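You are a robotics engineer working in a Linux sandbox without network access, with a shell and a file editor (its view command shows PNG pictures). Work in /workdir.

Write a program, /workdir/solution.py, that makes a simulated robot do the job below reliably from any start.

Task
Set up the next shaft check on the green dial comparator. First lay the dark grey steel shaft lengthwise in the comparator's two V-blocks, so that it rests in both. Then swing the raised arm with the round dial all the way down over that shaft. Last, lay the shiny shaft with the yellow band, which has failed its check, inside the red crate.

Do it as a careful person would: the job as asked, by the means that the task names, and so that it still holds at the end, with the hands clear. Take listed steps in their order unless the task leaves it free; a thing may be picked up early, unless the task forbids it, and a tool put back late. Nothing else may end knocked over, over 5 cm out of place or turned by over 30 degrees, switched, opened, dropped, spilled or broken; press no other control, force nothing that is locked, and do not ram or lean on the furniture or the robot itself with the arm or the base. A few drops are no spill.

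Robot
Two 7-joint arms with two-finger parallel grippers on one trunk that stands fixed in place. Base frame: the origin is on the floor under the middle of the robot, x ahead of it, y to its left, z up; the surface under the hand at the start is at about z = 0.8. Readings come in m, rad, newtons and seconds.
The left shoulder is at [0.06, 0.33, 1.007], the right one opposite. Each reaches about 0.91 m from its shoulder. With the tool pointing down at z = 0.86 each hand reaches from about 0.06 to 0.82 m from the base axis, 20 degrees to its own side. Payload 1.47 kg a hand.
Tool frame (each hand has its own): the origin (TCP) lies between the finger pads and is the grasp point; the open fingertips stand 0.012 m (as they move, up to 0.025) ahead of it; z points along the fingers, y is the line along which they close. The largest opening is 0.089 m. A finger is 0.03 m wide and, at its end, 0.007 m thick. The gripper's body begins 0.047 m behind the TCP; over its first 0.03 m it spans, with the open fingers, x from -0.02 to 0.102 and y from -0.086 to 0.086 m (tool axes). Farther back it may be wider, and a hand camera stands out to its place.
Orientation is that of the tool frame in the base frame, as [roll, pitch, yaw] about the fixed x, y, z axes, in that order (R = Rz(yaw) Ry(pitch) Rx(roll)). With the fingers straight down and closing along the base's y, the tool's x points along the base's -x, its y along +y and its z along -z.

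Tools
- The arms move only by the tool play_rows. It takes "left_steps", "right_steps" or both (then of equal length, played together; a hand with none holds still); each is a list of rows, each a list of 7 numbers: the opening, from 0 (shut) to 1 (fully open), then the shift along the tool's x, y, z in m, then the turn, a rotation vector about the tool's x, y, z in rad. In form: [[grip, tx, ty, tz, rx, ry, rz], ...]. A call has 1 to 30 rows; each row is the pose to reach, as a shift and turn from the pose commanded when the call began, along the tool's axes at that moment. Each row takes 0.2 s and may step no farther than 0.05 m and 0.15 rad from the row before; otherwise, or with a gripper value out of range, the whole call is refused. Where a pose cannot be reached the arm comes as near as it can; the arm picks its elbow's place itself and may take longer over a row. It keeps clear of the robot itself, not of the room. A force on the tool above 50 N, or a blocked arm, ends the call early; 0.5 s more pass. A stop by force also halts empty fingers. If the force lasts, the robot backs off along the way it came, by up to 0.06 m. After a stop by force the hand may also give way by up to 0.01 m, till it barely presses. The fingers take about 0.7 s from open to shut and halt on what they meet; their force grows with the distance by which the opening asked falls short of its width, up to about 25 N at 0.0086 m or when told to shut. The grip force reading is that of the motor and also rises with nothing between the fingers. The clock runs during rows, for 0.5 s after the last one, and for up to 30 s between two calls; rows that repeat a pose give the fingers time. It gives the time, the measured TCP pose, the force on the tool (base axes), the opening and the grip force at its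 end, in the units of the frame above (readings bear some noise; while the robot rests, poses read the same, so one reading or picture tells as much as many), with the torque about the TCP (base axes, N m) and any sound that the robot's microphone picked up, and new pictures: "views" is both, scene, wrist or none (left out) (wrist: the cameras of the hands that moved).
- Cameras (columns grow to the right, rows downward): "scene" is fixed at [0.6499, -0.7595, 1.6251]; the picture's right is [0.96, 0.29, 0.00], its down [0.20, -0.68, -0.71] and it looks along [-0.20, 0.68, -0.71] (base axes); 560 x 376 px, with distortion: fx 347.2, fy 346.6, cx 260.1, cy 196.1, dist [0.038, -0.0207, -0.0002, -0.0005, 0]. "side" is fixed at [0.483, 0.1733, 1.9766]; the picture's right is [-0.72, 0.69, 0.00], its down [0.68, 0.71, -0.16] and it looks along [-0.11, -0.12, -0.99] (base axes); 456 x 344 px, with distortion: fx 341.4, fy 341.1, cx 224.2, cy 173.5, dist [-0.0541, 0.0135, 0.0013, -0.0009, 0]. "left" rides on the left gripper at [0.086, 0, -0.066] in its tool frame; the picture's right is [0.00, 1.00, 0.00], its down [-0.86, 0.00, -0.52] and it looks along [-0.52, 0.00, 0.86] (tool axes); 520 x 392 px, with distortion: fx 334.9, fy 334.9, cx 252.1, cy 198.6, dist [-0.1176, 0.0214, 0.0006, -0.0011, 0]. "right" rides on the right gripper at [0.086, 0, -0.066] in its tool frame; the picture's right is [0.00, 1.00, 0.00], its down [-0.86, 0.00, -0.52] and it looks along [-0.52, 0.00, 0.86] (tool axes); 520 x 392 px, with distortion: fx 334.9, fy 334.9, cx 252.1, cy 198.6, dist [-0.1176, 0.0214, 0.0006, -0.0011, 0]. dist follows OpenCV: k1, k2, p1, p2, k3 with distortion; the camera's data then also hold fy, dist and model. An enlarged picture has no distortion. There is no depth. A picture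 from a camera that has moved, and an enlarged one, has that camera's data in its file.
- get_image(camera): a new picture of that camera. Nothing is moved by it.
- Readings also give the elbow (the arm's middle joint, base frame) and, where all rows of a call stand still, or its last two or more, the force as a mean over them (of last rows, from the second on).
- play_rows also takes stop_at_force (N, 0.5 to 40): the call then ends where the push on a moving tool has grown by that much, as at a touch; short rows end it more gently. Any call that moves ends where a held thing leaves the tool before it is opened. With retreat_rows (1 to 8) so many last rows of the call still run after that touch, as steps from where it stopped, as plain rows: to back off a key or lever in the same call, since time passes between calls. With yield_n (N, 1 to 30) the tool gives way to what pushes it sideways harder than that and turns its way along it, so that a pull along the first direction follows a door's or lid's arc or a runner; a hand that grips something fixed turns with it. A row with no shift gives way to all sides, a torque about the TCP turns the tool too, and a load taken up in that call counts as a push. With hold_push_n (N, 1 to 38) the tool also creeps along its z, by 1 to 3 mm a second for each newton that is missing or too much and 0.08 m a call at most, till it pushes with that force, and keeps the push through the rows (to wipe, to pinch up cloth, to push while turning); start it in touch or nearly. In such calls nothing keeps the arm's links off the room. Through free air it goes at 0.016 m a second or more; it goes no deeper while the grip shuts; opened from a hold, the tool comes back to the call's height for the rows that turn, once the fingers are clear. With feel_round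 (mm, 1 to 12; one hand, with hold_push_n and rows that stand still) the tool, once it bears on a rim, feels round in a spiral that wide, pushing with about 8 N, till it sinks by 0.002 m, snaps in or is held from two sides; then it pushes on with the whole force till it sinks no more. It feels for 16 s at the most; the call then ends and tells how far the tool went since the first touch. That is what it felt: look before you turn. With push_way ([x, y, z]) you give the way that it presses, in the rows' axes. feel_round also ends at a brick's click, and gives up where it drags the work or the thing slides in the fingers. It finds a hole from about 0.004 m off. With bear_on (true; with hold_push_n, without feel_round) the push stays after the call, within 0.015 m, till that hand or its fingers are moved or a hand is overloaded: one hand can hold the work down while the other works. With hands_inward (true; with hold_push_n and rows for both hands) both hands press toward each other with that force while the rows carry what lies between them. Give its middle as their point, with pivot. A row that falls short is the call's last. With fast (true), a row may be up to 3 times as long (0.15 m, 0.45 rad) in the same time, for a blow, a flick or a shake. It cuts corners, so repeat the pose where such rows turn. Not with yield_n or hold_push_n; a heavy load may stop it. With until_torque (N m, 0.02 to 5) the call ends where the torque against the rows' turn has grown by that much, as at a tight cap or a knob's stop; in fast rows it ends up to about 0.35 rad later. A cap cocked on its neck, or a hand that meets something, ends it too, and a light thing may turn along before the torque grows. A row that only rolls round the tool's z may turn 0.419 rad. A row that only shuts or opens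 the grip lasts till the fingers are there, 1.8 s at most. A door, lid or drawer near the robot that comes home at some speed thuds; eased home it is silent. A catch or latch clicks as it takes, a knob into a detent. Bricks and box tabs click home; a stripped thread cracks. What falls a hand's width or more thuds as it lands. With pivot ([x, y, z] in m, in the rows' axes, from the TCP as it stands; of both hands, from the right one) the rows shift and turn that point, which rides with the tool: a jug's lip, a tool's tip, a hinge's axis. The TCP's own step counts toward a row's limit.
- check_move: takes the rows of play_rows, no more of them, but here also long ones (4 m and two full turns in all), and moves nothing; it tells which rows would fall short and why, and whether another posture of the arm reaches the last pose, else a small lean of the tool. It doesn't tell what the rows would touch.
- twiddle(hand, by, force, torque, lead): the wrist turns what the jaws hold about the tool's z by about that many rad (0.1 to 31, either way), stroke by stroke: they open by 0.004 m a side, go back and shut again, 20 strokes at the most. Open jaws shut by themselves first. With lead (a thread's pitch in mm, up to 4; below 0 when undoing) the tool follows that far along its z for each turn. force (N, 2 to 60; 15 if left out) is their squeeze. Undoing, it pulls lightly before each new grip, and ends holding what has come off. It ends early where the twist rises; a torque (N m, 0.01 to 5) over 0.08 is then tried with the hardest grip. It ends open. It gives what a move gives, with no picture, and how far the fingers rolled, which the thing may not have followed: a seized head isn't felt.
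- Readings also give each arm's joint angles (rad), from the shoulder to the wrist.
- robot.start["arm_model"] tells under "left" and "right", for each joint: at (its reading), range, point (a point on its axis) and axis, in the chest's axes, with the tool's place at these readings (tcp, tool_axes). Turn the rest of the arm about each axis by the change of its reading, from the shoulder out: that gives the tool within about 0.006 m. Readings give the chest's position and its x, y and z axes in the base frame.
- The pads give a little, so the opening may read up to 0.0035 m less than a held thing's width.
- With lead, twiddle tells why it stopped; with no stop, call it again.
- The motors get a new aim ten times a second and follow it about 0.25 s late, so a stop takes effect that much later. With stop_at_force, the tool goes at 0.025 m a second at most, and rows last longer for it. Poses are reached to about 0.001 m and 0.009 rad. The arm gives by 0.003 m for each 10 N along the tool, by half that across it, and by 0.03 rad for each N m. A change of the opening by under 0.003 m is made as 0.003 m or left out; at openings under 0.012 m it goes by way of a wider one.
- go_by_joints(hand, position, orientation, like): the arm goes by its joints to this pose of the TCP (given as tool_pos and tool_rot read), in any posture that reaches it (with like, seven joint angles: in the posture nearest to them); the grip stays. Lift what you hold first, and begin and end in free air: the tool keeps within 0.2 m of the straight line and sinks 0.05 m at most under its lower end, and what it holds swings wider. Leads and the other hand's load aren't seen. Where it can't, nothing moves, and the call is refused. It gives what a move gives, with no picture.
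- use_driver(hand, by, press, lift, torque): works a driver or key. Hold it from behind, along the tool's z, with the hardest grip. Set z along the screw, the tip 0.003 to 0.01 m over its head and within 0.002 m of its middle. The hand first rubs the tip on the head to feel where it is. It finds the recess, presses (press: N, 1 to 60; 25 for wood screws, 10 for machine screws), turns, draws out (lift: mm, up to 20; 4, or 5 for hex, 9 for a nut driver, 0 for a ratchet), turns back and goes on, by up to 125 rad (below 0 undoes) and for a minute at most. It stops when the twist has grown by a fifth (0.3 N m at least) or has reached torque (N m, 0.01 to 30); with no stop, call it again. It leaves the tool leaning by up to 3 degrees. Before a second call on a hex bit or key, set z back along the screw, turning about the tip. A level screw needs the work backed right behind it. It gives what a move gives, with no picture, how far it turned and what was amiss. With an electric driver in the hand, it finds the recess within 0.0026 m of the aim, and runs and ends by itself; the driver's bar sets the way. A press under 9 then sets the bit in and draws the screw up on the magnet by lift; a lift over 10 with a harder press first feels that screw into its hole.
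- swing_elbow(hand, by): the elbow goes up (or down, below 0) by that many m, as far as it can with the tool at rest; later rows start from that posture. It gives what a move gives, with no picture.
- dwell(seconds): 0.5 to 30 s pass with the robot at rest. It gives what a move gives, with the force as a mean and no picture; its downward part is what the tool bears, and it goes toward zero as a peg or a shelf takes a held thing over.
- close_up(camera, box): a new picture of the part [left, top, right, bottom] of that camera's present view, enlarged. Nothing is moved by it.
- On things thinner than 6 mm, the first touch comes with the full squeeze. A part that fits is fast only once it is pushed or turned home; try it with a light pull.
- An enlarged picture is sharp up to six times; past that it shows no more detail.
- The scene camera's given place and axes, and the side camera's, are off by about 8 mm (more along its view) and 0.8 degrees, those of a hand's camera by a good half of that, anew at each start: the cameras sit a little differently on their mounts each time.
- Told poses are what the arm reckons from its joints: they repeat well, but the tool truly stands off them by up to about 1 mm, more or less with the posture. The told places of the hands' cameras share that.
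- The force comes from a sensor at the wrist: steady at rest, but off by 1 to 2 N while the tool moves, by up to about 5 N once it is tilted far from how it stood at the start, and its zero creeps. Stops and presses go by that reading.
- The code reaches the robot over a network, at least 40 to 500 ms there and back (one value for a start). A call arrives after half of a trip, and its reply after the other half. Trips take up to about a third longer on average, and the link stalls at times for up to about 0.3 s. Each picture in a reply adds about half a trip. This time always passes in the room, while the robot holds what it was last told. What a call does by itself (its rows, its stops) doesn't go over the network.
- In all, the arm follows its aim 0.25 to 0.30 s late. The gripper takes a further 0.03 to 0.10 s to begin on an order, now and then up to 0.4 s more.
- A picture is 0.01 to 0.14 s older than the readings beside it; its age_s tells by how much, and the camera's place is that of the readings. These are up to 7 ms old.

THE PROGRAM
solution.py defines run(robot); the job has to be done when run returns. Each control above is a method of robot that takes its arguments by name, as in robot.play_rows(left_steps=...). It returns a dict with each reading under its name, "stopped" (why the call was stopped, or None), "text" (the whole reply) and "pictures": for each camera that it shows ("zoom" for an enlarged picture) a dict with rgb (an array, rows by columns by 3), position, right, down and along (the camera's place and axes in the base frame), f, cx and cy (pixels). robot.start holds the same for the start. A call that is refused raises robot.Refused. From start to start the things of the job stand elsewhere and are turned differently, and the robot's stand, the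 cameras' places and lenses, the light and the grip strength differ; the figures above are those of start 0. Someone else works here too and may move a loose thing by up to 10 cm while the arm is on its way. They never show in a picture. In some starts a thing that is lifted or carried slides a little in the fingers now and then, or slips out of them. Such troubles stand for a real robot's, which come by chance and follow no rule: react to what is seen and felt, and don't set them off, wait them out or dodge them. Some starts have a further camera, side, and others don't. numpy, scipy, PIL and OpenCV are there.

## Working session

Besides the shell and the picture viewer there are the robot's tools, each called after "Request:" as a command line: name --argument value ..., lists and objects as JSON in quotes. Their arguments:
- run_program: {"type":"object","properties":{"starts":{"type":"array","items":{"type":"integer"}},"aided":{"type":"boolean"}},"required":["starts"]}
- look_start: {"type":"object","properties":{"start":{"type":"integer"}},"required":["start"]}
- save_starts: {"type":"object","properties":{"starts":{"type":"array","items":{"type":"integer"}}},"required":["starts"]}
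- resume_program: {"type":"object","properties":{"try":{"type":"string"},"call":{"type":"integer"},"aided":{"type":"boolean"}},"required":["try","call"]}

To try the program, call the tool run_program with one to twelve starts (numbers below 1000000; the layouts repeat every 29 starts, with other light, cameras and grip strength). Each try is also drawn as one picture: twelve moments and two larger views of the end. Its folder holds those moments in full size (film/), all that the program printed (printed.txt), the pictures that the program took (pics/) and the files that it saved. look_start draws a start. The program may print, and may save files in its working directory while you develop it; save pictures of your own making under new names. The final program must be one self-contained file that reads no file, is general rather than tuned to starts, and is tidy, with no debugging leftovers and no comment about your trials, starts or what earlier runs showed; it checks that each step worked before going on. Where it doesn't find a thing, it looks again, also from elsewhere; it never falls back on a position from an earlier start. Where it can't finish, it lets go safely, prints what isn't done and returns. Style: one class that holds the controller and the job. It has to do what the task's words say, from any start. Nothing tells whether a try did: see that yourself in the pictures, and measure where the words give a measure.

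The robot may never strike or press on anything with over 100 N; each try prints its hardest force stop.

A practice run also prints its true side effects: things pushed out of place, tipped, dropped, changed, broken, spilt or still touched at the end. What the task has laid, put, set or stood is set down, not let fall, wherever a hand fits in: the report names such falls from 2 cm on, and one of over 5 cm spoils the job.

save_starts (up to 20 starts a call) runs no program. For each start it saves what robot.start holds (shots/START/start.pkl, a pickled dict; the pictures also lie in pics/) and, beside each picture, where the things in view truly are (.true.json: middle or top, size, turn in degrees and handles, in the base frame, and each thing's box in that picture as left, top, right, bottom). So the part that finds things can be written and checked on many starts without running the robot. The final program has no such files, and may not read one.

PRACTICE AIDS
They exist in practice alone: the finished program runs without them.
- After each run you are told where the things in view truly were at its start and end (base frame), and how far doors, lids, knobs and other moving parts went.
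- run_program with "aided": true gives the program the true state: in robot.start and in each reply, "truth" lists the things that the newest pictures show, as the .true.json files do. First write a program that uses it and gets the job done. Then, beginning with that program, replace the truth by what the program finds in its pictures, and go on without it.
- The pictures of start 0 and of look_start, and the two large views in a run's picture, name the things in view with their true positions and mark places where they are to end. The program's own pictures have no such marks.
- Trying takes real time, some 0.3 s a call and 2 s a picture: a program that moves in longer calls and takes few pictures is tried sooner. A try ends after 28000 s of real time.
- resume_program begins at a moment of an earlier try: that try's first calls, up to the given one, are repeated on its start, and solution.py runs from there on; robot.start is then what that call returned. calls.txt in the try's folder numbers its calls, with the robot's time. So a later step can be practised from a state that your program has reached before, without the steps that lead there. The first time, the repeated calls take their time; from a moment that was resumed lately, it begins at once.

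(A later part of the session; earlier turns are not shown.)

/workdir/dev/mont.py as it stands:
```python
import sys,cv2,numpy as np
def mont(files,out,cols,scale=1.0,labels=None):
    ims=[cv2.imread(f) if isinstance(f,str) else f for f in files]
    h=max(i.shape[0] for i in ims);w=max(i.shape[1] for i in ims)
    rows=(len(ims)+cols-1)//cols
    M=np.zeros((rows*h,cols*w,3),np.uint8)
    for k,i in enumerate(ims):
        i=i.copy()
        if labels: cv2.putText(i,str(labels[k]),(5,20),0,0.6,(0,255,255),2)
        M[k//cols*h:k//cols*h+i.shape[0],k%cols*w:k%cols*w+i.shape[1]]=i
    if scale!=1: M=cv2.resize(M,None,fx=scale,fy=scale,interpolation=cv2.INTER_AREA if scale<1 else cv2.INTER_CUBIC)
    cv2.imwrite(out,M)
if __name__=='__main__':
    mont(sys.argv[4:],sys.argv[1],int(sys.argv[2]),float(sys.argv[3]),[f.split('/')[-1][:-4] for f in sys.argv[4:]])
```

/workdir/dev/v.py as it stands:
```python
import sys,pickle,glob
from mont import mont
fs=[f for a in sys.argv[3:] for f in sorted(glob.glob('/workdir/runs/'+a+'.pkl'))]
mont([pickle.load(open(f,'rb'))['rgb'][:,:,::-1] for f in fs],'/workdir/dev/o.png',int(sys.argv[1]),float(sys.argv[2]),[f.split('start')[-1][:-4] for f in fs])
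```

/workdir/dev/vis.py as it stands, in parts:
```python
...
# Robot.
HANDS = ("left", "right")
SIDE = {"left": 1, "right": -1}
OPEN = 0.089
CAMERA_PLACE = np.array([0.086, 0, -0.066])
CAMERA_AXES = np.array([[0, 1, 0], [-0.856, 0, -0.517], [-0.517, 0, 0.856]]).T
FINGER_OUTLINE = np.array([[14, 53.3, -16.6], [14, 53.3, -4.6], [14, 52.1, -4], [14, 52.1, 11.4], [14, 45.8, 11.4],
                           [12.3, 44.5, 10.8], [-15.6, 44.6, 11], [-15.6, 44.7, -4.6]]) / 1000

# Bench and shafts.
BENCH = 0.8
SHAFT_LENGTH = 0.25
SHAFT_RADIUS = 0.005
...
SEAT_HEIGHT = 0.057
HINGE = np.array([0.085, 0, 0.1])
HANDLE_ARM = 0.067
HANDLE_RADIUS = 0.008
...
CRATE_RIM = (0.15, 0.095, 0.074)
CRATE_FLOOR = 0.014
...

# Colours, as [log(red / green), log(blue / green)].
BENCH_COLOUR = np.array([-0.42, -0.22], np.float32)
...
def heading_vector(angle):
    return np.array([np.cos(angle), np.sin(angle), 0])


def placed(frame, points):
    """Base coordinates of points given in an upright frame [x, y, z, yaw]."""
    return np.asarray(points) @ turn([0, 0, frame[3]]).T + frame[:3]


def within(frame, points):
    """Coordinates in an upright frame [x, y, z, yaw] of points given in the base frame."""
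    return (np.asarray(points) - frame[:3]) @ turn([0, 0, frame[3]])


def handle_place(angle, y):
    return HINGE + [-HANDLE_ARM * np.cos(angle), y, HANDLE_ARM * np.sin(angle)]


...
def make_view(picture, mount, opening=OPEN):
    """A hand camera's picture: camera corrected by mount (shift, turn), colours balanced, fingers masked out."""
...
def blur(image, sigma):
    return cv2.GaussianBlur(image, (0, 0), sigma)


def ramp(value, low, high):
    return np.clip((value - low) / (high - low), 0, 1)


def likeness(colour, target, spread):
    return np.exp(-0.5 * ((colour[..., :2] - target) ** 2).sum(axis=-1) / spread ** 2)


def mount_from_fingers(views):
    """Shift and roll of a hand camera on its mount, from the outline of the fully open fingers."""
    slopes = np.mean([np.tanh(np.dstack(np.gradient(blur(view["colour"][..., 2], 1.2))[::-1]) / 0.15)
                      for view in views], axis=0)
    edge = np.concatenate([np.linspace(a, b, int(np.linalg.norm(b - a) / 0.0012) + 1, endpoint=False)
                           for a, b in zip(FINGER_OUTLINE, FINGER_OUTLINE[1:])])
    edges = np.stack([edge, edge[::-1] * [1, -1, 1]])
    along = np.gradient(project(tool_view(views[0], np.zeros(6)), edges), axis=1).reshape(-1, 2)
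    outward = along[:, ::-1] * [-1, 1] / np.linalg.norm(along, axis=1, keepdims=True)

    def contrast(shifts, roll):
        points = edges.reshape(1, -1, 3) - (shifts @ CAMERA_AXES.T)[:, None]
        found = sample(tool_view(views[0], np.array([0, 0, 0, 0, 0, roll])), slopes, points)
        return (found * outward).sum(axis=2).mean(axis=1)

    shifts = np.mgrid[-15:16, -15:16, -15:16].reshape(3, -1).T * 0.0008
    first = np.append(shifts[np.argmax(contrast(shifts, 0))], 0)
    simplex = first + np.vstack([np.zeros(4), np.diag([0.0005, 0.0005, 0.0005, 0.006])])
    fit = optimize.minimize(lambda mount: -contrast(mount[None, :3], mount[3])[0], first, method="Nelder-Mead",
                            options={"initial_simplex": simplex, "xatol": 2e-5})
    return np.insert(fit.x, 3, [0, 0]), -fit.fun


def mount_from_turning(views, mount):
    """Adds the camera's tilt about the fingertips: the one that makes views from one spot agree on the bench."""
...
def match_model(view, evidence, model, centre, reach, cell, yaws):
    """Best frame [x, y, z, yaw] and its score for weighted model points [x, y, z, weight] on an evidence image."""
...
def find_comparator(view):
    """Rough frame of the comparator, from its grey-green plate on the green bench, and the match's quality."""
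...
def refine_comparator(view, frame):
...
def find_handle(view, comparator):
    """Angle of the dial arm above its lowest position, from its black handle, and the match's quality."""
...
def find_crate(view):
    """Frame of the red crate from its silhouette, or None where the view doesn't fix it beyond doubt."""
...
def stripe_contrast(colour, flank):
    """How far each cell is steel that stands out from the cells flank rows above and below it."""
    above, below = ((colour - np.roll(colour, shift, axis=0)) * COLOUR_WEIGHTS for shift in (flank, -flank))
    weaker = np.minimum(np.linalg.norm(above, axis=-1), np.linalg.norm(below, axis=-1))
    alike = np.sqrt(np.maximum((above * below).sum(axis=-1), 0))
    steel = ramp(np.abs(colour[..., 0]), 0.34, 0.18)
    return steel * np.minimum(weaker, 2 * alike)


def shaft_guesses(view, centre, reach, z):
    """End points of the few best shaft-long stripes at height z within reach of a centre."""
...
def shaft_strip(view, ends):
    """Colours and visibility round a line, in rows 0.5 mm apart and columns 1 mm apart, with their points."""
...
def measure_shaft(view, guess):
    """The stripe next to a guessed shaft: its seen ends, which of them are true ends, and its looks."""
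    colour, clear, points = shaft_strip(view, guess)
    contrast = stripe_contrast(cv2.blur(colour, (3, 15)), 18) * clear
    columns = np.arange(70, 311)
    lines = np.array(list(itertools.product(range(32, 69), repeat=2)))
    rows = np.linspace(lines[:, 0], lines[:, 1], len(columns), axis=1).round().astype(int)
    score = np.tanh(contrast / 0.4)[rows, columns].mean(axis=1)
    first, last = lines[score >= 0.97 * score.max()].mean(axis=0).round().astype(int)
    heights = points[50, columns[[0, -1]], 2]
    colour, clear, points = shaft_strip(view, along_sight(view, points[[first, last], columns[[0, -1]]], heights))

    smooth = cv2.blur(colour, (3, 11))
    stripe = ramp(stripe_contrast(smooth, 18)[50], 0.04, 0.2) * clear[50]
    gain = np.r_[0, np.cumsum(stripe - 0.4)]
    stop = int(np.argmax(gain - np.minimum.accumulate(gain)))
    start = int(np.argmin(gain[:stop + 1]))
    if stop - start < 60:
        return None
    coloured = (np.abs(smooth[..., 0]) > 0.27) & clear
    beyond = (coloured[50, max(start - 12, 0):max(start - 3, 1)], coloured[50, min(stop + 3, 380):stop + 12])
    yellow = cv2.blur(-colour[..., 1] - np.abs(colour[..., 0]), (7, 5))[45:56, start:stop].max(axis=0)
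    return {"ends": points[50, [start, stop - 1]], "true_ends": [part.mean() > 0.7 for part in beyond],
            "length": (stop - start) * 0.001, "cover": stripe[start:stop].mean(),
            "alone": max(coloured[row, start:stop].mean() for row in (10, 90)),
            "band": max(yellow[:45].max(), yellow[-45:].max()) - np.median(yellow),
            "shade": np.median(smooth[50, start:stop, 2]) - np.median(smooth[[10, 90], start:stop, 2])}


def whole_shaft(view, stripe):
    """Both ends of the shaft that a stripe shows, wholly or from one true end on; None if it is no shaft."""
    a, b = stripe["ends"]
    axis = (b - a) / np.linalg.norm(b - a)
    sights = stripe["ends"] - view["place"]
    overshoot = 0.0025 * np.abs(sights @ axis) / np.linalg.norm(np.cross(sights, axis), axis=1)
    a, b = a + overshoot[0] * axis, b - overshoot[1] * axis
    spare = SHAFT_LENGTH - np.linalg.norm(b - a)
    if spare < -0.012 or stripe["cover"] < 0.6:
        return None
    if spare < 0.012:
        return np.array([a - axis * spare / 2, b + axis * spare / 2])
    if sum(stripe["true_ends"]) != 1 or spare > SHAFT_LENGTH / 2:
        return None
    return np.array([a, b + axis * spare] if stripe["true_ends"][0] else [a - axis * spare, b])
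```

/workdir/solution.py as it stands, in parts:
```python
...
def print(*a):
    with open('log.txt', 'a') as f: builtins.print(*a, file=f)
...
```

```bash
cd /workdir/dev; python3 - <<'E'
s=open('vis.py').read()
s=s.replace('''HANDS = ("left", "right")
SIDE = {"left": 1, "right": -1}
OPEN = 0.089
''','''HANDS = ("left", "right")
OTHER = {"left": "right", "right": "left"}
SIDE = {"left": 1, "right": -1}
SHOULDER = {hand: np.array([0.06, 0.33 * SIDE[hand], 1.007]) for hand in HANDS}
ARM_LENGTH = 0.625  # shoulder to wrist, short of a stretched elbow
WRIST_OFFSET = (0.07, 0.247)  # wrist to TCP: outward, downward
REACH = 0.66
FINGERS_DOWN = np.diag([-1.0, 1.0, -1.0])
OPEN = 0.089
FINGERTIP = 0.025  # ahead of the TCP, when nearly shut
''')
s=s.replace('''# Colours, as''','''# Motion.
TRAVEL_HEIGHT = BENCH + 0.26  # of the empty hand, above the raised dial
HOVER_HEIGHT = BENCH + 0.18
CARRY_HEIGHT = BENCH + 0.13  # of the hand with a shaft, above the crates
SURVEY_HEIGHT = BENCH + 0.49  # of the camera
SURVEY_PITCH = 0.54  # makes the camera look straight down
STATIONS = ((0.44, 0.22), (0.36, 0.08), (0.4, 0.42))  # of the camera: ahead, to the hand's own side
PARKING = (0.25, 0.6, 1.15)
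SHAFT_OPENING = 0.026
SHAFT_AHEAD = FINGERTIP - SHAFT_RADIUS  # of a held shaft from the TCP
SEAT_LEAN = np.radians(35)  # keeps the hand clear of the raised dial
ATTEMPTS = 6

# Colours, as''')
s=s.replace('''def handle_place(angle, y):
    return HINGE + [-HANDLE_ARM * np.cos(angle), y, HANDLE_ARM * np.sin(angle)]
''','''def direction(start, end):
    return np.arctan2(end[1] - start[1], end[0] - start[0])


def level_distance(a, b):
    return np.hypot(a[0] - b[0], a[1] - b[1])


def handle_place(angle, y):
    return HINGE + [-HANDLE_ARM * np.cos(angle), y, HANDLE_ARM * np.sin(angle)]


def shaft_ends(centre, heading):
    return centre + np.outer([-0.5, 0.5], SHAFT_LENGTH * heading_vector(heading))


def attitude(angles):
    """Tool axes for [heading, lean, pitch]."""
    return FINGERS_DOWN @ Rotation.from_euler("ZXY", np.multiply(angles, [-1, 1, 1])).as_matrix()


def upright(place, z, heading):
    return np.array([place[0], place[1], z, heading, 0, 0])


def raised(pose, by):
    return pose + np.array([0, 0, by, 0, 0, 0])


def nearer_hand(place):
    return min(HANDS, key=lambda hand: level_distance(place, SHOULDER[hand]))


def drawn_in(hand, pose):
    """An upright pose, drawn toward the shoulder as far as the arm's reach demands."""
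    shoulder = SHOULDER[hand]
    reach = WRIST_OFFSET[0] + np.sqrt(ARM_LENGTH ** 2 - (pose[2] + WRIST_OFFSET[1] - shoulder[2]) ** 2)
    return np.r_[shoulder[:2] + (pose[:2] - shoulder[:2]) * min(1, reach / level_distance(pose, shoulder)), pose[2:]]


def winding(hand, place, heading):
    """How far the wrist is wound from the middle of its range, with this heading at this place."""
    return SIDE[hand] * (heading - direction(SHOULDER[hand], place)) - np.pi


def wrist_headings(hand, place, heading, period=np.pi):
    """The equivalents of a heading that the wrist can take at a place, the least wound first."""
    options = sorted(heading % period + period * np.arange(-4, 4), key=lambda h: abs(winding(hand, place, h)))
    return options[:1] + [h for h in options[1:] if -2.8 < winding(hand, place, h) < 2.6]
''')
s=s.replace('''    return np.insert(fit.x, 3, [0, 0]), -fit.fun''','''    return np.insert(fit.x, 3, [0, 0])''')
s=s.replace('''    steel = ramp(np.abs(colour[..., 0]), 0.34, 0.18)
''','''    steel = ramp(colour[..., 0], -0.34, -0.18) * ramp(colour[..., 0], 0.9, 0.5)
''')
s=s.replace('''    yellow = cv2.blur(-colour[..., 1] - np.abs(colour[..., 0]), (7, 5))[45:56, start:stop].max(axis=0)
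''','')
s=s.replace('''            "band": max(yellow[:45].max(), yellow[-45:].max()) - np.median(yellow),
''','')
s=s.replace('''    if spare < -0.012 or stripe["cover"] < 0.6:
        return None
    if spare < 0.012:
        return np.array([a - axis * spare / 2, b + axis * spare / 2])
    if sum(stripe["true_ends"]) != 1 or spare > SHAFT_LENGTH / 2:
        return None
    return np.array([a, b + axis * spare] if stripe["true_ends"][0] else [a - axis * spare, b])
''','''    if stripe["cover"] < 0.6:
        return None
    if abs(spare) < 0.012:
        return np.array([a - axis * spare / 2, b + axis * spare / 2])
    if sum(stripe["true_ends"]) != 1 or abs(spare) > SHAFT_LENGTH / 2:
        return None
    return np.array([a, b + axis * spare] if stripe["true_ends"][0] else [a - axis * spare, b])


def has_band(view, ends):
    """Whether a shaft wears the yellow band near an end; None where the band might be hidden."""
    colour, clear, _ = shaft_strip(view, ends)
    yellow = cv2.blur(-colour[..., 1] - np.abs(colour[..., 0]), (7, 5))[45:56].max(axis=0)
    places = np.r_[75:110, 270:305]
    if yellow[places].max() - np.median(yellow[110:270]) > 0.2:
        return True
    return False if clear[50, places].all() else None


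def find_shafts(view, banded, centre, reach, z=BENCH + SHAFT_RADIUS):
    """Quality and ends of each shaft, with or without the band, that lies by itself at height z near a centre."""
    for guess in shaft_guesses(view, centre, reach, z):
        stripe = measure_shaft(view, guess)
        ends = whole_shaft(view, stripe) if stripe else None
        if ends is not None and stripe["alone"] > 0.5 and stripe["shade"] > -0.8 and has_band(view, ends) is banded:
            yield stripe["cover"] + stripe["alone"] + sum(stripe["true_ends"]) - 20 * abs(stripe["length"] - SHAFT_LENGTH), ends


def shaft_lies_along(view, ends, tolerance):
    """Whether the view shows a good length of shaft on the line between two points."""
    stripe = measure_shaft(view, ends)
    if stripe is None or stripe["length"] < 0.11:
        return False
    axis = (ends[1] - ends[0]) / np.linalg.norm(ends[1] - ends[0])
    return np.linalg.norm(np.cross(stripe["ends"] - ends[0], axis), axis=1).max() < tolerance


def find_free_place(view, centre):
    """Frame of the barest stretch of bench near a centre, with room for a shaft and the hand, and how bare it is."""
    bare = ramp(likeness(blur(view["colour"], 1), BENCH_COLOUR, 0.12), 0.3, 0.5)
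    roomy = 0.9 * cv2.erode(bare, np.ones((9, 9))) + 0.1 * blur(bare, 40)
    model = np.array([(x, y, 0, 1) for x in np.linspace(-0.15, 0.15, 16) for y in np.linspace(-0.06, 0.06, 7)])
    return match_model(view, roomy.astype(np.float32), model, centre, 0.12, 0.005, np.radians(np.arange(0, 180, 15)))
''')
open('vis.py','w').write(s)
E
cat > job.py <<'E'


def require(condition, complaint):
    if not condition:
        raise RuntimeError(complaint)


class ShaftCheck:
    """Moves one hand at a time, the other one parked, and does the job in checked steps."""

    def __init__(self, robot):
        self.robot = robot
        self.readings = dict(robot.start)
        self.opening = dict.fromkeys(HANDS, OPEN)
        self.mount = {}
        self.hand = None
        self.surveys = []
        self.comparator = None
        self.taken_from = None  # pose at which the shaft in the hand was picked up

    # ------------------------------------------------------------ moving

    def reading(self, name):
        return np.array(self.readings[f"{self.hand}_{name}"])

    def axes(self):
        return Rotation.from_euler("xyz", self.reading("tool_rot")).as_matrix()

    def pose(self):
        place = self.reading("tool_pos")
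        heading, lean, pitch = Rotation.from_matrix(FINGERS_DOWN @ self.axes()).as_euler("ZXY") * [-1, 1, 1]
        turns = np.round((self.reading("joint angles")[6] - winding(self.hand, place, heading)) / (2 * np.pi))
        return np.r_[place, heading + SIDE[self.hand] * 2 * np.pi * turns, lean, pitch]

    def play(self, steps, **options):
        """Plays rows of shift and turn, minding a held shaft; gives the reason for a stop, if any."""
        rows = [[self.opening[self.hand] / OPEN, *map(float, step)] for step in steps]
        self.readings.update(self.robot.play_rows(**{f"{self.hand}_steps": rows}, **options))
        if self.taken_from is not None and self.reading("grip_width") < SHAFT_RADIUS:
            self.taken_from = None
            raise RuntimeError("the shaft slipped out of the fingers")
        return self.readings["stopped"]

    def set_fingers(self, opening):
        self.opening[self.hand] = opening
        self.play([np.zeros(6)])

    def move(self, *poses, step=0.035, touch=None):
        """Goes through poses; with touch (N) it ends at such a push, and tells whether it did."""
        path = [self.pose()]
        for pose in poses:
            change = pose - path[-1]
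            count = int(max(np.linalg.norm(change[:3]) / step, np.abs(change[3:]).sum() / 0.13)) + 1
            path += list(np.linspace(path[-1], pose, count + 1)[1:])
        for first in range(1, len(path), 22):
            place, axes = self.reading("tool_pos"), self.axes()
            steps = [np.r_[(pose[:3] - place) @ axes, Rotation.from_matrix(axes.T @ attitude(pose[3:])).as_rotvec()]
                     for pose in path[first:first + 22]]
            stopped = self.play(steps, **({"stop_at_force": touch} if touch else {}))
            if stopped:
                require(touch, stopped)
                return True
        require(np.linalg.norm(self.reading("tool_pos") - path[-1][:3]) < 0.01, "the hand fell short of its goal")
        return False

    def approach(self, *poses, step=0.005):
        require(not self.move(*poses, step=step, touch=4), "the hand met something on its way")

    def touch_down(self, pose):
        """Lowers the hand until it bears, which has to be at about the given pose."""
        self.approach(raised(pose, 0.01), step=0.003)
        require(self.move(raised(pose, -0.008), step=0.001, touch=3), "nothing was there to bear on")

    def back_off(self, z):
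        """Draws the hand back along its fingers, up to height z."""
        pose, fingers = self.pose(), self.axes()[:, 2]
        if pose[2] < z - 0.005:
            self.move(np.r_[pose[:3] + fingers * (z - pose[2]) / fingers[2], pose[3:]], step=0.02)

    def travel(self, pose, opening=OPEN):
        """Takes the empty hand to a pose, passing above all that stands on the bench."""
        self.back_off(HOVER_HEIGHT)
        self.opening[self.hand] = opening
        above = [drawn_in(self.hand, raised(end, TRAVEL_HEIGHT - end[2]))
                 for end in (self.pose(), pose) if end[2] < TRAVEL_HEIGHT - 0.005]
        self.move(*above, pose)

    def park(self):
        x, y, z = PARKING
        self.travel(upright([x, SIDE[self.hand] * y], z, SIDE[self.hand] * 1.5 * np.pi))

    def use(self, hand):
        """Makes this the working hand: the other one is parked, and this one's camera calibrated."""
        if hand != self.hand:
            self.hand = OTHER[hand]
            self.park()
            self.hand = hand
        if hand not in self.mount:
            self.survey(STATIONS[0])

    # ------------------------------------------------------------ looking

    def picture(self):
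        return self.robot.get_image(camera=self.hand)["pictures"][self.hand]

    def look(self):
        return make_view(self.picture(), self.mount[self.hand], self.reading("grip_width"))

    def look_down_from(self, place, heading):
        angles = [heading, 0, SURVEY_PITCH]
        self.travel(np.r_[[place[0], place[1], SURVEY_HEIGHT] - attitude(angles) @ CAMERA_PLACE, angles])

    def survey(self, station):
        """Takes three turned views from above a station; a hand's first such views calibrate its camera."""
        side, pictures = SIDE[self.hand], []
        for quarter in (3, 2, 1) if side * self.pose()[3] > np.pi else (1, 2, 3):
            self.look_down_from([station[0], side * station[1]], side * quarter * np.pi / 2)
            pictures.append(self.picture())
        if self.hand not in self.mount:
            views = [make_view(picture, np.zeros(6)) for picture in pictures]
            self.mount[self.hand] = mount_from_turning(views, mount_from_fingers(views))
        self.surveys += [make_view(picture, self.mount[self.hand]) for picture in pictures]

    def search(self, name, finder, hand):
        """The best that a finder sees in the surveys at hand, or else from one station after another."""
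        stations = itertools.product(STATIONS, (hand, OTHER[hand]))
        searched = 0
        while True:
            found = [entry for view in self.surveys[searched:] for entry in finder(view)]
            if found:
                return max(found, key=lambda entry: entry[0])[1]
            searched = len(self.surveys)
            station, hand = next(stations, (None, None))
            require(station, f"the {name} is nowhere to be seen")
            self.use(hand)
            if len(self.surveys) == searched:
                self.survey(station)

    def search_comparator(self):
        def finder(view):
            frame, quality = find_comparator(view)
            return [(quality, frame)] if quality > 0.45 else []
        return self.search("comparator", finder, "right")

    def search_crate(self):
        def finder(view):
            frame = find_crate(view)
            return [] if frame is None else [(-level_distance(frame, view["place"]), frame)]
        return self.search("red crate", finder, "left")

    def search_shaft(self, banded):
        return self.search("shaft", lambda view: find_shafts(view, banded, view["place"], 0.36), "right")

    def hover(self, centre, heading, aside=0.0):
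        """Looks along a shaft that lies at a centre, from above its near end."""
        place = centre - 0.07 * heading_vector(heading) + aside * heading_vector(heading + np.pi / 2)
        self.travel(drawn_in(self.hand, upright(place, HOVER_HEIGHT, heading)))
        return self.look()

    # ------------------------------------------------------------ handling shafts

    def grasp_heading(self, ends):
        """The way round in which to take a shaft: with the camera clear of the comparator, if that matters."""
        centre = ends.mean(axis=0)
        return max(wrist_headings(self.hand, centre, direction(*ends)),
                   key=lambda h: min(0.15, level_distance(centre - 0.1 * heading_vector(h), self.comparator)))

    def home_in(self, ends, banded):
        """Hovers over a shaft, following it if it has been moved; gives the pose that grasps it."""
        for aside in (0, 0, 0.05, -0.05, 0):
            centre, heading = ends.mean(axis=0), self.grasp_heading(ends)
            found = list(find_shafts(self.hover(centre, heading, aside), banded, centre, 0.13))
            if found:
                ends = max(found, key=lambda entry: entry[0])[1]
                skew = (direction(*ends) - heading + np.pi / 2) % np.pi - np.pi / 2
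                if level_distance(ends.mean(axis=0), centre) < 0.03 and abs(skew) < 0.15:
                    return upright(ends.mean(axis=0), BENCH + FINGERTIP, heading + skew)
        raise RuntimeError("the shaft isn't where it was seen")

    def pick_up(self, ends, banded):
        grasp = self.home_in(ends, banded)
        self.opening[self.hand] = SHAFT_OPENING
        self.move(upright(grasp, CARRY_HEIGHT, grasp[3]))
        self.approach(raised(grasp, 0.016))
        ends = shaft_ends(raised(grasp, -SHAFT_AHEAD)[:3], grasp[3])
        require(shaft_lies_along(self.look(), ends, 0.007), "the shaft isn't between the fingers")
        self.touch_down(grasp)
        self.move(raised(self.pose(), 0.001))
        self.set_fingers(0)
        require(abs(self.reading("grip_width") - 2 * SHAFT_RADIUS) < 0.004, "the fingers didn't close on the shaft")
        self.taken_from = grasp
        self.back_off(CARRY_HEIGHT)

    def lay_down(self, pose):
        self.touch_down(pose)
        self.taken_from = None
        self.set_fingers(SHAFT_OPENING)

    def lay_on_bench(self, pose):
        self.move(upright(pose, CARRY_HEIGHT, pose[3]))
        self.lay_down(pose)

    def pass_on(self, ends, banded):
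        """Lays a shaft on a free part of the bench that both hands reach; gives its ends there."""
        self.use(nearer_hand(ends.mean(axis=0)))
        middle = np.array([0.39, 0, BENCH])
        self.look_down_from(middle, SIDE[self.hand] * np.pi)
        place, bareness = find_free_place(self.look(), middle)
        require(bareness > 0.95, "there is no free place to pass the shaft on")
        self.pick_up(ends, banded)
        heading = wrist_headings(self.hand, place, place[3])[0]
        self.lay_on_bench(upright(place, BENCH + FINGERTIP, heading))
        return shaft_ends(place[:3] + [0, 0, SHAFT_RADIUS], heading)

    def fetch(self, banded, goal, hands):
        """Picks a shaft up with one of the given hands that also reaches the goal."""
        ends = self.search_shaft(banded)

        def stretch(hand):
            return max(level_distance(place, SHOULDER[hand]) for place in (ends.mean(axis=0), goal))

        if min(map(stretch, hands)) > REACH:
            ends = self.pass_on(ends, banded)
        self.use(min(hands, key=stretch))
        self.pick_up(ends, banded)

    # ------------------------------------------------------------ at the comparator

    def comparator_pose(self, point, lean, ahead=0.0):
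        """The pose, along the V-blocks, that has a point of the comparator's frame so far ahead of the TCP."""
        heading = wrist_headings(self.hand, self.comparator, self.comparator[3] + np.pi / 2, 2 * np.pi)[0]
        angles = [heading, lean, 0]
        return np.r_[placed(self.comparator, point) - ahead * attitude(angles)[:, 2], angles]

    def handle_pose(self, angle, ahead=0.012):
        return self.comparator_pose(handle_place(angle, -0.063), np.pi / 4 - angle / 3, ahead)

    def inspect(self):
        """Looks at the comparator from close by and brings its frame up to date."""
        if self.comparator is None:
            self.comparator = self.search_comparator()
        self.use(nearer_hand(self.comparator))
        self.travel(self.comparator_pose([-0.04, -0.085, 0.26], np.radians(12)))
        view = self.look()
        frame, quality = refine_comparator(view, self.comparator)
        self.comparator = frame if quality > 0.1 else None
        require(quality > 0.1, "the comparator isn't where it was seen")
        return view

    def shaft_is_seated(self, view):
        return shaft_lies_along(view, placed(self.comparator, shaft_ends([0, 0, SEAT_HEIGHT], np.pi / 2)), 0.007)

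    def arm_angle(self, view):
        angle, quality = find_handle(view, self.comparator)
        require(quality > 0.3, "the dial arm's handle can't be made out")
        return angle

    # ------------------------------------------------------------ the job

    def seat_dark_shaft(self):
        if self.shaft_is_seated(self.inspect()):
            return
        self.fetch(False, self.comparator, [self.hand])
        pose = self.pose()
        crowding = max(0, within(self.comparator, pose[:3])[0] + 0.16)
        pose[:3] -= crowding * heading_vector(self.comparator[3])
        self.move(pose, self.comparator_pose([-0.16, 0, CARRY_HEIGHT - BENCH], 0),
                  self.comparator_pose([-0.1, 0, SEAT_HEIGHT + 0.033], SEAT_LEAN, SHAFT_AHEAD))
        seat = self.comparator_pose([0, 0, SEAT_HEIGHT], SEAT_LEAN, SHAFT_AHEAD)
        self.approach(raised(seat, 0.028))
        self.lay_down(seat)
        require(self.shaft_is_seated(self.inspect()), "the shaft doesn't rest in both V-blocks")

    def lower_dial_arm(self):
        angle, nearly_down = self.arm_angle(self.inspect()), np.radians(8)
        self.travel(self.handle_pose(angle, 0.09), opening=0.04)
        self.approach(self.handle_pose(angle))
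        self.set_fingers(2 * HANDLE_RADIUS - 0.003)
        if angle > nearly_down:
            self.move(*map(self.handle_pose, np.linspace(angle, nearly_down, 20)))
        stopped = self.move(*map(self.handle_pose, np.arange(min(angle, nearly_down), -0.2, -0.015)), touch=5)
        self.set_fingers(2 * HANDLE_RADIUS + 0.012)
        view = self.inspect()
        require(stopped and self.arm_angle(view) < np.radians(6), "the dial arm isn't all the way down")
        require(self.shaft_is_seated(view), "the shaft has left the V-blocks")

    def crate_heading(self, crate):
        """The diagonal of the crate along which the hand, from where it is, comes in most directly."""
        options = [h for skew in (-0.44, 0.44) for h in wrist_headings(self.hand, crate, crate[3] + skew)]
        return min(options, key=lambda h: level_distance(crate[:3] - 0.1 * heading_vector(h), self.pose()))

    def carry_to_crate(self, crate):
        """Brings the held shaft up to the crate, following it if it has been moved; gives its frame."""
        for height in (0.02, 0.08, 0.14, 0.08):
            heading = self.crate_heading(crate)
            self.move(drawn_in(self.hand, upright(crate[:3] - 0.1 * heading_vector(heading), CARRY_HEIGHT + height,
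                                                  heading)))
            seen = find_crate(self.look())
            if seen is not None:
                crate, shift = seen, level_distance(seen, crate)
                if shift < 0.015:
                    return crate
        raise RuntimeError("the crate isn't where it was seen")

    def shaft_is_in_crate(self, view, crate):
        found = find_shafts(view, True, crate, 0.05, BENCH + CRATE_FLOOR + SHAFT_RADIUS)
        return any((np.abs(within(crate, ends)[:, :2]) < CRATE_RIM[:2]).all() for _, ends in found)

    def reject_banded_shaft(self):
        crate = self.search_crate()
        if any(self.shaft_is_in_crate(view, crate) for view in self.surveys):
            return
        self.fetch(True, crate, HANDS)
        crate = self.carry_to_crate(crate)
        heading = self.crate_heading(crate)
        self.move(upright(crate, CARRY_HEIGHT, heading))
        self.lay_down(upright(crate, BENCH + CRATE_FLOOR + FINGERTIP, heading))
        require(self.shaft_is_in_crate(self.hover(crate[:3], heading), crate), "the shaft isn't seen in the crate")

    def let_go(self):
        """Frees the hand after a mishap: a held shaft goes back to where it came from."""
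        if self.taken_from is not None:
            self.back_off(CARRY_HEIGHT)
            self.lay_on_bench(self.taken_from)
        elif self.opening[self.hand] < SHAFT_OPENING:
            self.set_fingers(SHAFT_OPENING)

    def attempt(self, action):
        """Tries an action until it works, each new try with a free hand and a new look; tells whether it did."""
        for number in range(ATTEMPTS):
            try:
                if number:
                    self.surveys = []
                    self.let_go()
                action()
                return True
            except (RuntimeError, self.robot.Refused) as trouble:
                print(f"Setback: {trouble}.")
        return False

    def withdraw(self):
        self.let_go()
        self.park()

    def run(self):
        steps = {"lay the dark shaft in the V-blocks": self.seat_dark_shaft,
                 "swing the dial arm down": self.lower_dial_arm,
                 "lay the banded shaft in the red crate": self.reject_banded_shaft}
        undone = list(itertools.dropwhile(lambda name: self.attempt(steps[name]), steps))
        if not self.attempt(self.withdraw):
            undone.append("take the hands clear")
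        print("Not done: " + "; ".join(undone) + "." if undone else "All three steps are done.")


def run(robot):
    ShaftCheck(robot).run()
E
cat > devtail.py <<'E'


# ---- development logging
import pickle as _pk, sys as _sys, traceback as _tb
def _who(n=2):
    f=_sys._getframe(n);o=[]
    while f and f.f_code.co_name not in('attempt','run'):
        o.append(f.f_code.co_name);f=f.f_back
    return [x for x in o if x not in('play','move','look','_play','_picture','picture')]
def _log(*a):
    with open('log.txt','a') as f: print(*a,file=f)
_p0,_q0=ShaftCheck.play,ShaftCheck.picture
def _play(s,steps,**o):
    try: return _p0(s,steps,**o)
    finally:
        r=s.readings;extra=[l[:230] for l in r['text'].split('\n') if not l.startswith(('left_','right_','chest','clock')) and 'joints allow' not in l]
        extra=['TOUCH' if 'as much as was asked' in l else l for l in extra]
        p=s.pose()
        _log(r['clock'],'<'.join(_who()[:3]),s.hand[0],p[:3].round(4).tolist(),np.degrees(p[3:]).round().tolist(),'F',s.reading('wrist_force').tolist(),s.reading('moment').tolist(),'w',s.reading('grip_width'),s.reading('gripper_force'),*extra)
def _picture(s):
    p=_q0(s);s.n=getattr(s,'n',0)+1;w=_who();tag=w[0] if w[0]!='hover' else w[1]
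    name=f"{s.n:02d}_{tag.replace('_','')}"
    _pk.dump(dict(p,hand=s.hand,width=float(s.reading('grip_width')),pose=s.pose(),comparator=s.comparator),open(name+'.pkl','wb'));_log('  PIC',name)
    return p
ShaftCheck.play,ShaftCheck.picture=_play,_picture
def require(c,m):
    if not c: _log('FAIL',m);raise RuntimeError(m)
def run(robot):
    s=ShaftCheck(robot)
    try: s.run()
    finally: _pk.dump(s.mount,open('mounts.pk','wb'))
E
cat > mk.sh <<'E'
#!/bin/bash
cd /workdir/dev
cat vis.py job.py > final.py
if [ "$1" = final ]; then cp final.py ../solution.py; else cat final.py devtail.py $1 > ../solution.py; fi
python3 -c "import final"
E
chmod +x mk.sh; ./mk.sh
```

```text
(no output)
```

Request:
run_program --starts '[58,59,64,84]'

```text
start 58: the program ran to its end; ended at 279 s after 97 calls; force stops 0; side effects: none; picture: runs/008_start58/film.png
truly, at the start (base frame, m): dark steel shaft middle [0.384, 0.0, 0.805], turned -150.0 degrees; V-blocks of the comparator top [0.625, -0.18, 0.852], turned -90.0 degrees; dial arm middle [0.716, -0.184, 0.976], turned to 75.0 degrees (shut 0.0, open 100.0); yellow-marked steel shaft middle [0.346, -0.392, 0.805], turned 108.0 degrees; red reject crate top [0.389, 0.395, 0.814], turned -175.0 degrees; dial plunger middle [0.663, -0.18, 0.975], slid to -0.0 (shut 0.0, open 0.008)
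truly, at the end (base frame, m): dark steel shaft middle [0.625, -0.186, 0.857], turned 90.0 degrees; V-blocks of the comparator top [0.625, -0.18, 0.852], turned -90.0 degrees; dial arm middle [0.638, -0.184, 0.925], turned to -0.0 degrees (shut 0.0, open 100.0); yellow-marked steel shaft middle [0.393, 0.395, 0.819], turned -20.0 degrees; red reject crate top [0.389, 0.395, 0.814], turned -175.0 degrees; reject crate middle [0.389, 0.395, 0.837], turned -175.0 degrees
truly, parts that move: dial arm turns from 0 (shut) to 100 (open) degrees: 75 at the start, -0 to 75 on the way, -0 at the end; dial plunger slides from 0 (shut) to 8 (open) mm: -0 at the start, -0 to 2.5 on the way, 2.5 at the end; sliding jaw of the caliper slides from 0 (shut) to 130 (open) mm: 20 at the start, 20 to 20 on the way, 20 at the end; lid of the gauge case turns from 0 (shut) to 105 (open) degrees: -0 at the start, -0 to -0 on the way, -0 at the end; dial needle turns from 0 (shut) to 576 (open) degrees: 180.4 at the start, 180.4 to 180.4 on the way, 180.4 at the end
Setback: the shaft isn't seen in the crate.
All three steps are done.

start 59: the program ran to its end; ended at 204 s after 75 calls; force stops 0; side effects: none; picture: runs/008_start59/film.png
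truly, at the start (base frame, m): dark steel shaft middle [0.492, -0.108, 0.805], turned -79.0 degrees; V-blocks of the comparator top [0.625, -0.08, 0.852], turned -90.0 degrees; dial arm middle [0.716, -0.084, 0.976], turned to 75.0 degrees (shut 0.0, open 100.0); yellow-marked steel shaft middle [0.394, -0.09, 0.805], turned 102.0 degrees; red reject crate top [0.355, 0.25, 0.814], turned -100.0 degrees; reject crate middle [0.355, 0.25, 0.837], turned -100.0 degrees; dial plunger middle [0.663, -0.08, 0.975], slid to -0.0 (shut 0.0, open 0.008); 8 mm GO ring gauge middle [0.585, 0.115, 0.805], turned -103.0 degrees; 10 mm GO ring gauge middle [0.585, 0.195, 0.805], turned -78.0 degrees
truly, at the end (base frame, m): dark steel shaft middle [0.625, -0.079, 0.857], turned 90.0 degrees; V-blocks of the comparator top [0.625, -0.08, 0.852], turned -90.0 degrees; dial arm middle [0.638, -0.084, 0.925], turned to -0.0 degrees (shut 0.0, open 100.0); yellow-marked steel shaft middle [0.355, 0.245, 0.819], turned 105.0 degrees; red reject crate top [0.355, 0.25, 0.814], turned -100.0 degrees
truly, parts that move: dial arm turns from 0 (shut) to 100 (open) degrees: 75 at the start, -0 to 75.1 on the way, -0 at the end; dial plunger slides from 0 (shut) to 8 (open) mm: -0 at the start, -0 to 2.5 on the way, 2.5 at the end; sliding jaw of the caliper slides from 0 (shut) to 130 (open) mm: 20 at the start, 20 to 20 on the way, 20 at the end; lid of the gauge case turns from 0 (shut) to 105 (open) degrees: -0 at the start, -0 to -0 on the way, -0 at the end; dial needle turns from 0 (shut) to 576 (open) degrees: -0.1 at the start, -0.1 to 180.4 on the way, 180.4 at the end
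Setback: the shaft isn't seen in the crate.
All three steps are done.

start 64: the program ran to its end; ended at 194 s after 73 calls; force stops 0; side effects: none; picture: runs/008_start64/film.png
truly, at the start (base frame, m): dark steel shaft middle [0.459, -0.303, 0.805], turned -80.0 degrees; V-blocks of the comparator top [0.575, -0.13, 0.852], turned -90.0 degrees; dial arm middle [0.666, -0.134, 0.976], turned to 75.0 degrees (shut 0.0, open 100.0); yellow-marked steel shaft middle [0.235, -0.139, 0.805], turned 83.0 degrees; red reject crate top [0.371, 0.337, 0.814], turned 106.0 degrees; 8 mm GO ring gauge middle [0.535, 0.065, 0.805], turned -103.0 degrees; 10 mm GO ring gauge middle [0.535, 0.145, 0.805], turned -78.0 degrees; dial plunger middle [0.613, -0.13, 0.975], slid to -0.0 (shut 0.0, open 0.008); reject crate middle [0.371, 0.337, 0.837], turned 106.0 degrees; lid of the gauge case middle [0.679, 0.1, 0.824], turned to -0.0 degrees (shut 0.0, open 105.0); wooden gauge case middle [0.68, 0.1, 0.81], turned -90.0 degrees
truly, at the end (base frame, m): dark steel shaft middle [0.575, -0.131, 0.857], turned -90.0 degrees; V-blocks of the comparator top [0.575, -0.13, 0.852], turned -90.0 degrees; dial arm middle [0.588, -0.134, 0.925], turned to -0.0 degrees (shut 0.0, open 100.0); yellow-marked steel shaft middle [0.372, 0.333, 0.819], turned 80.0 degrees; red reject crate top [0.371, 0.337, 0.814], turned 106.0 degrees; reject crate middle [0.371, 0.337, 0.837], turned 106.0 degrees
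truly, parts that move: dial arm turns from 0 (shut) to 100 (open) degrees: 75 at the start, -0 to 75.9 on the way, -0 at the end; dial plunger slides from 0 (shut) to 8 (open) mm: -0 at the start, -0 to 2.5 on the way, 2.5 at the end; lid of the gauge case turns from 0 (shut) to 105 (open) degrees: -0 at the start, -0 to -0 on the way, -0 at the end; dial needle turns from 0 (shut) to 576 (open) degrees: -0.1 at the start, -0.1 to -0.1 on the way, -0.1 at the end; sliding jaw of the caliper slides from 0 (shut) to 130 (open) mm: 20 at the start, 20 to 20 on the way, 20 at the end; right bench drawer slides from 0 (shut) to 340 (open) mm: 0 at the start, 0 to 0 on the way, 0 at the end; left bench drawer slides from 0 (shut) to 340 (open) mm: 0 at the start, 0 to 0 on the way, 0 at the end
Setback: the shaft isn't seen in the crate.
All three steps are done.

start 84: the program ran to its end; ended at 324 s after 111 calls; force stops 0; side effects: none; picture: runs/008_start84/film.png
truly, at the start (base frame, m): dark steel shaft middle [0.292, -0.206, 0.805], turned -91.0 degrees; V-blocks of the comparator top [0.625, -0.13, 0.852], turned -90.0 degrees; dial arm middle [0.716, -0.134, 0.976], turned to 75.0 degrees (shut 0.0, open 100.0); yellow-marked steel shaft middle [0.546, -0.269, 0.805], turned -12.0 degrees; red reject crate top [0.412, 0.367, 0.814], turned 108.0 degrees; 8 mm GO ring gauge middle [0.585, 0.065, 0.805], turned -103.0 degrees; 10 mm GO ring gauge middle [0.585, 0.145, 0.805], turned -78.0 degrees; dial plunger middle [0.663, -0.13, 0.975], slid to -0.0 (shut 0.0, open 0.008); reject crate middle [0.412, 0.367, 0.837], turned 108.0 degrees
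truly, at the end (base frame, m): dark steel shaft middle [0.625, -0.131, 0.857], turned 90.0 degrees; V-blocks of the comparator top [0.625, -0.13, 0.852], turned -90.0 degrees; dial arm middle [0.638, -0.134, 0.925], turned to -0.0 degrees (shut 0.0, open 100.0); yellow-marked steel shaft middle [0.546, -0.269, 0.805], turned -12.0 degrees; red reject crate top [0.412, 0.367, 0.814], turned 108.0 degrees; reject crate middle [0.412, 0.367, 0.837], turned 108.0 degrees
truly, parts that move: dial arm turns from 0 (shut) to 100 (open) degrees: 75 at the start, -0 to 75 on the way, -0 at the end; dial plunger slides from 0 (shut) to 8 (open) mm: -0 at the start, -0 to 2.5 on the way, 2.5 at the end; sliding jaw of the caliper slides from 0 (shut) to 130 (open) mm: 20 at the start, 20 to 20 on the way, 20 at the end; lid of the gauge case turns from 0 (shut) to 105 (open) degrees: -0 at the start, -0 to -0 on the way, -0 at the end; dial needle turns from 0 (shut) to 576 (open) degrees: -0.1 at the start, -0.1 to 180.4 on the way, 180.4 at the end
Setback: the hand fell short of its goal.
Setback: the hand fell short of its goal.
Setback: the hand fell short of its goal.
Setback: the hand fell short of its goal.
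Setback: the hand fell short of its goal.
Setback: the shaft isn't where it was seen.
Not done: lay the banded shaft in the red crate.
```

```bash
cd /workdir; grep -n -B3 FAIL runs/008_start84/log.txt | cut -c1-330 | tail -42; cd dev; python3 v.py 4 0.7 '008_start[56]*/*reject*' '008_start84/*homein' | head
```

```text
51-143.5 travel<look_down_from<pass_on r [0.3532, -0.0001, 1.1873] [-180.0, -0.0, 31.0] F [-0.3, -0.4, -0.2] [0.07, -0.05, 0.03] w 0.0887 0.0
52-  PIC 13_passon
53-146.2 travel<hover<home_in r [0.5234, -0.188, 1.1009] [-188.0, -2.0, 11.0] F [-0.2, -0.1, 0.0] [0.02, -0.04, 0.0] w 0.0887 0.1 right hand out of reach, approached as far as the arm can: row 9 (row 9: joint 3, 5 at its end (1 is at the shoulder); short by 0.035 m and 0.07 rad)
54:FAIL the hand fell short of its goal
--
62-175.8 travel<park<use l [0.2949, 0.5179, 1.1594] [227.0, -0.0, 8.0] F [-0.1, 0.2, -0.2] [-0.03, -0.04, 0.0] w 0.0887 0.1
63-177.8 travel<park<use l [0.2506, 0.5998, 1.1507] [270.0, 0.0, 0.0] F [0.1, -0.6, -0.1] [0.06, 0.0, 0.0] w 0.0887 0.1
64-180.1 travel<look_down_from<survey r [0.348, -0.3794, 1.169] [-270.0, 0.0, 16.0] F [-0.7, 0.1, 0.5] [0.02, -0.11, 0.01] w 0.0887 0.1 right hand out of reach, approached as far as the arm can: row 8 (row 8: joint 3, 6 at its end (1 is at the shoulder); short by 0.023 m and 0.035 rad)
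65:FAIL the hand fell short of its goal
--
73-208.7 travel<park<use l [0.2968, 0.518, 1.1595] [227.0, 0.0, 7.0] F [-0.1, -0.3, 0.1] [0.03, -0.05, 0.0] w 0.0887 0.0
74-210.6 travel<park<use l [0.2504, 0.6004, 1.1493] [270.0, -0.0, -0.0] F [0.2, -0.2, 0.2] [0.03, 0.0, 0.0] w 0.0887 0.0
75-213.3 travel<look_down_from<survey r [0.3499, -0.381, 1.1684] [-270.0, 0.0, 16.0] F [-0.2, 0.2, 0.3] [0.0, -0.05, 0.0] w 0.0887 0.0 right hand out of reach, approached as far as the arm can: row 8 (row 8: joint 3, 6 at its end (1 is at the shoulder); short by 0.023 m and 0.035 rad)
76:FAIL the hand fell short of its goal
--
84-241.9 travel<park<use l [0.2952, 0.5177, 1.1606] [227.0, 0.0, 7.0] F [0.0, -0.1, -0.3] [0.02, -0.02, 0.0] w 0.0887 0.0
85-243.9 travel<park<use l [0.2503, 0.5999, 1.1495] [270.0, -0.0, 0.0] F [0.2, -0.2, 0.1] [0.02, 0.0, 0.0] w 0.0887 0.1
86-246.5 travel<look_down_from<survey r [0.3494, -0.3814, 1.1689] [-270.0, 0.0, 16.0] F [-0.5, 0.3, 0.5] [-0.02, -0.08, 0.01] w 0.0887 0.2 right hand out of reach, approached as far as the arm can: row 8 (row 8: joint 3, 6 at its end (1 is at the shoulder); short by 0.023 m and 0.035 rad)
87:FAIL the hand fell short of its goal
--
95-273.7 travel<park<use l [0.2956, 0.5182, 1.1594] [227.0, 0.0, 7.0] F [0.5, -0.1, -0.1] [0.0, 0.05, 0.01] w 0.0887 0.2
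96-275.7 travel<park<use l [0.2498, 0.6001, 1.1508] [270.0, -0.0, -0.0] F [-0.1, -0.1, -0.1] [0.02, -0.03, 0.0] w 0.0887 0.2
97-278.2 travel<look_down_from<survey r [0.3491, -0.3807, 1.1699] [-270.0, 0.0, 16.0] F [-0.6, -0.1, 0.2] [0.03, -0.1, 0.01] w 0.0887 0.1 right hand out of reach, approached as far as the arm can: row 8 (row 8: joint 3, 6 at its end (1 is at the shoulder); short by 0.023 m and 0.035 rad)
98:FAIL the hand fell short of its goal
```

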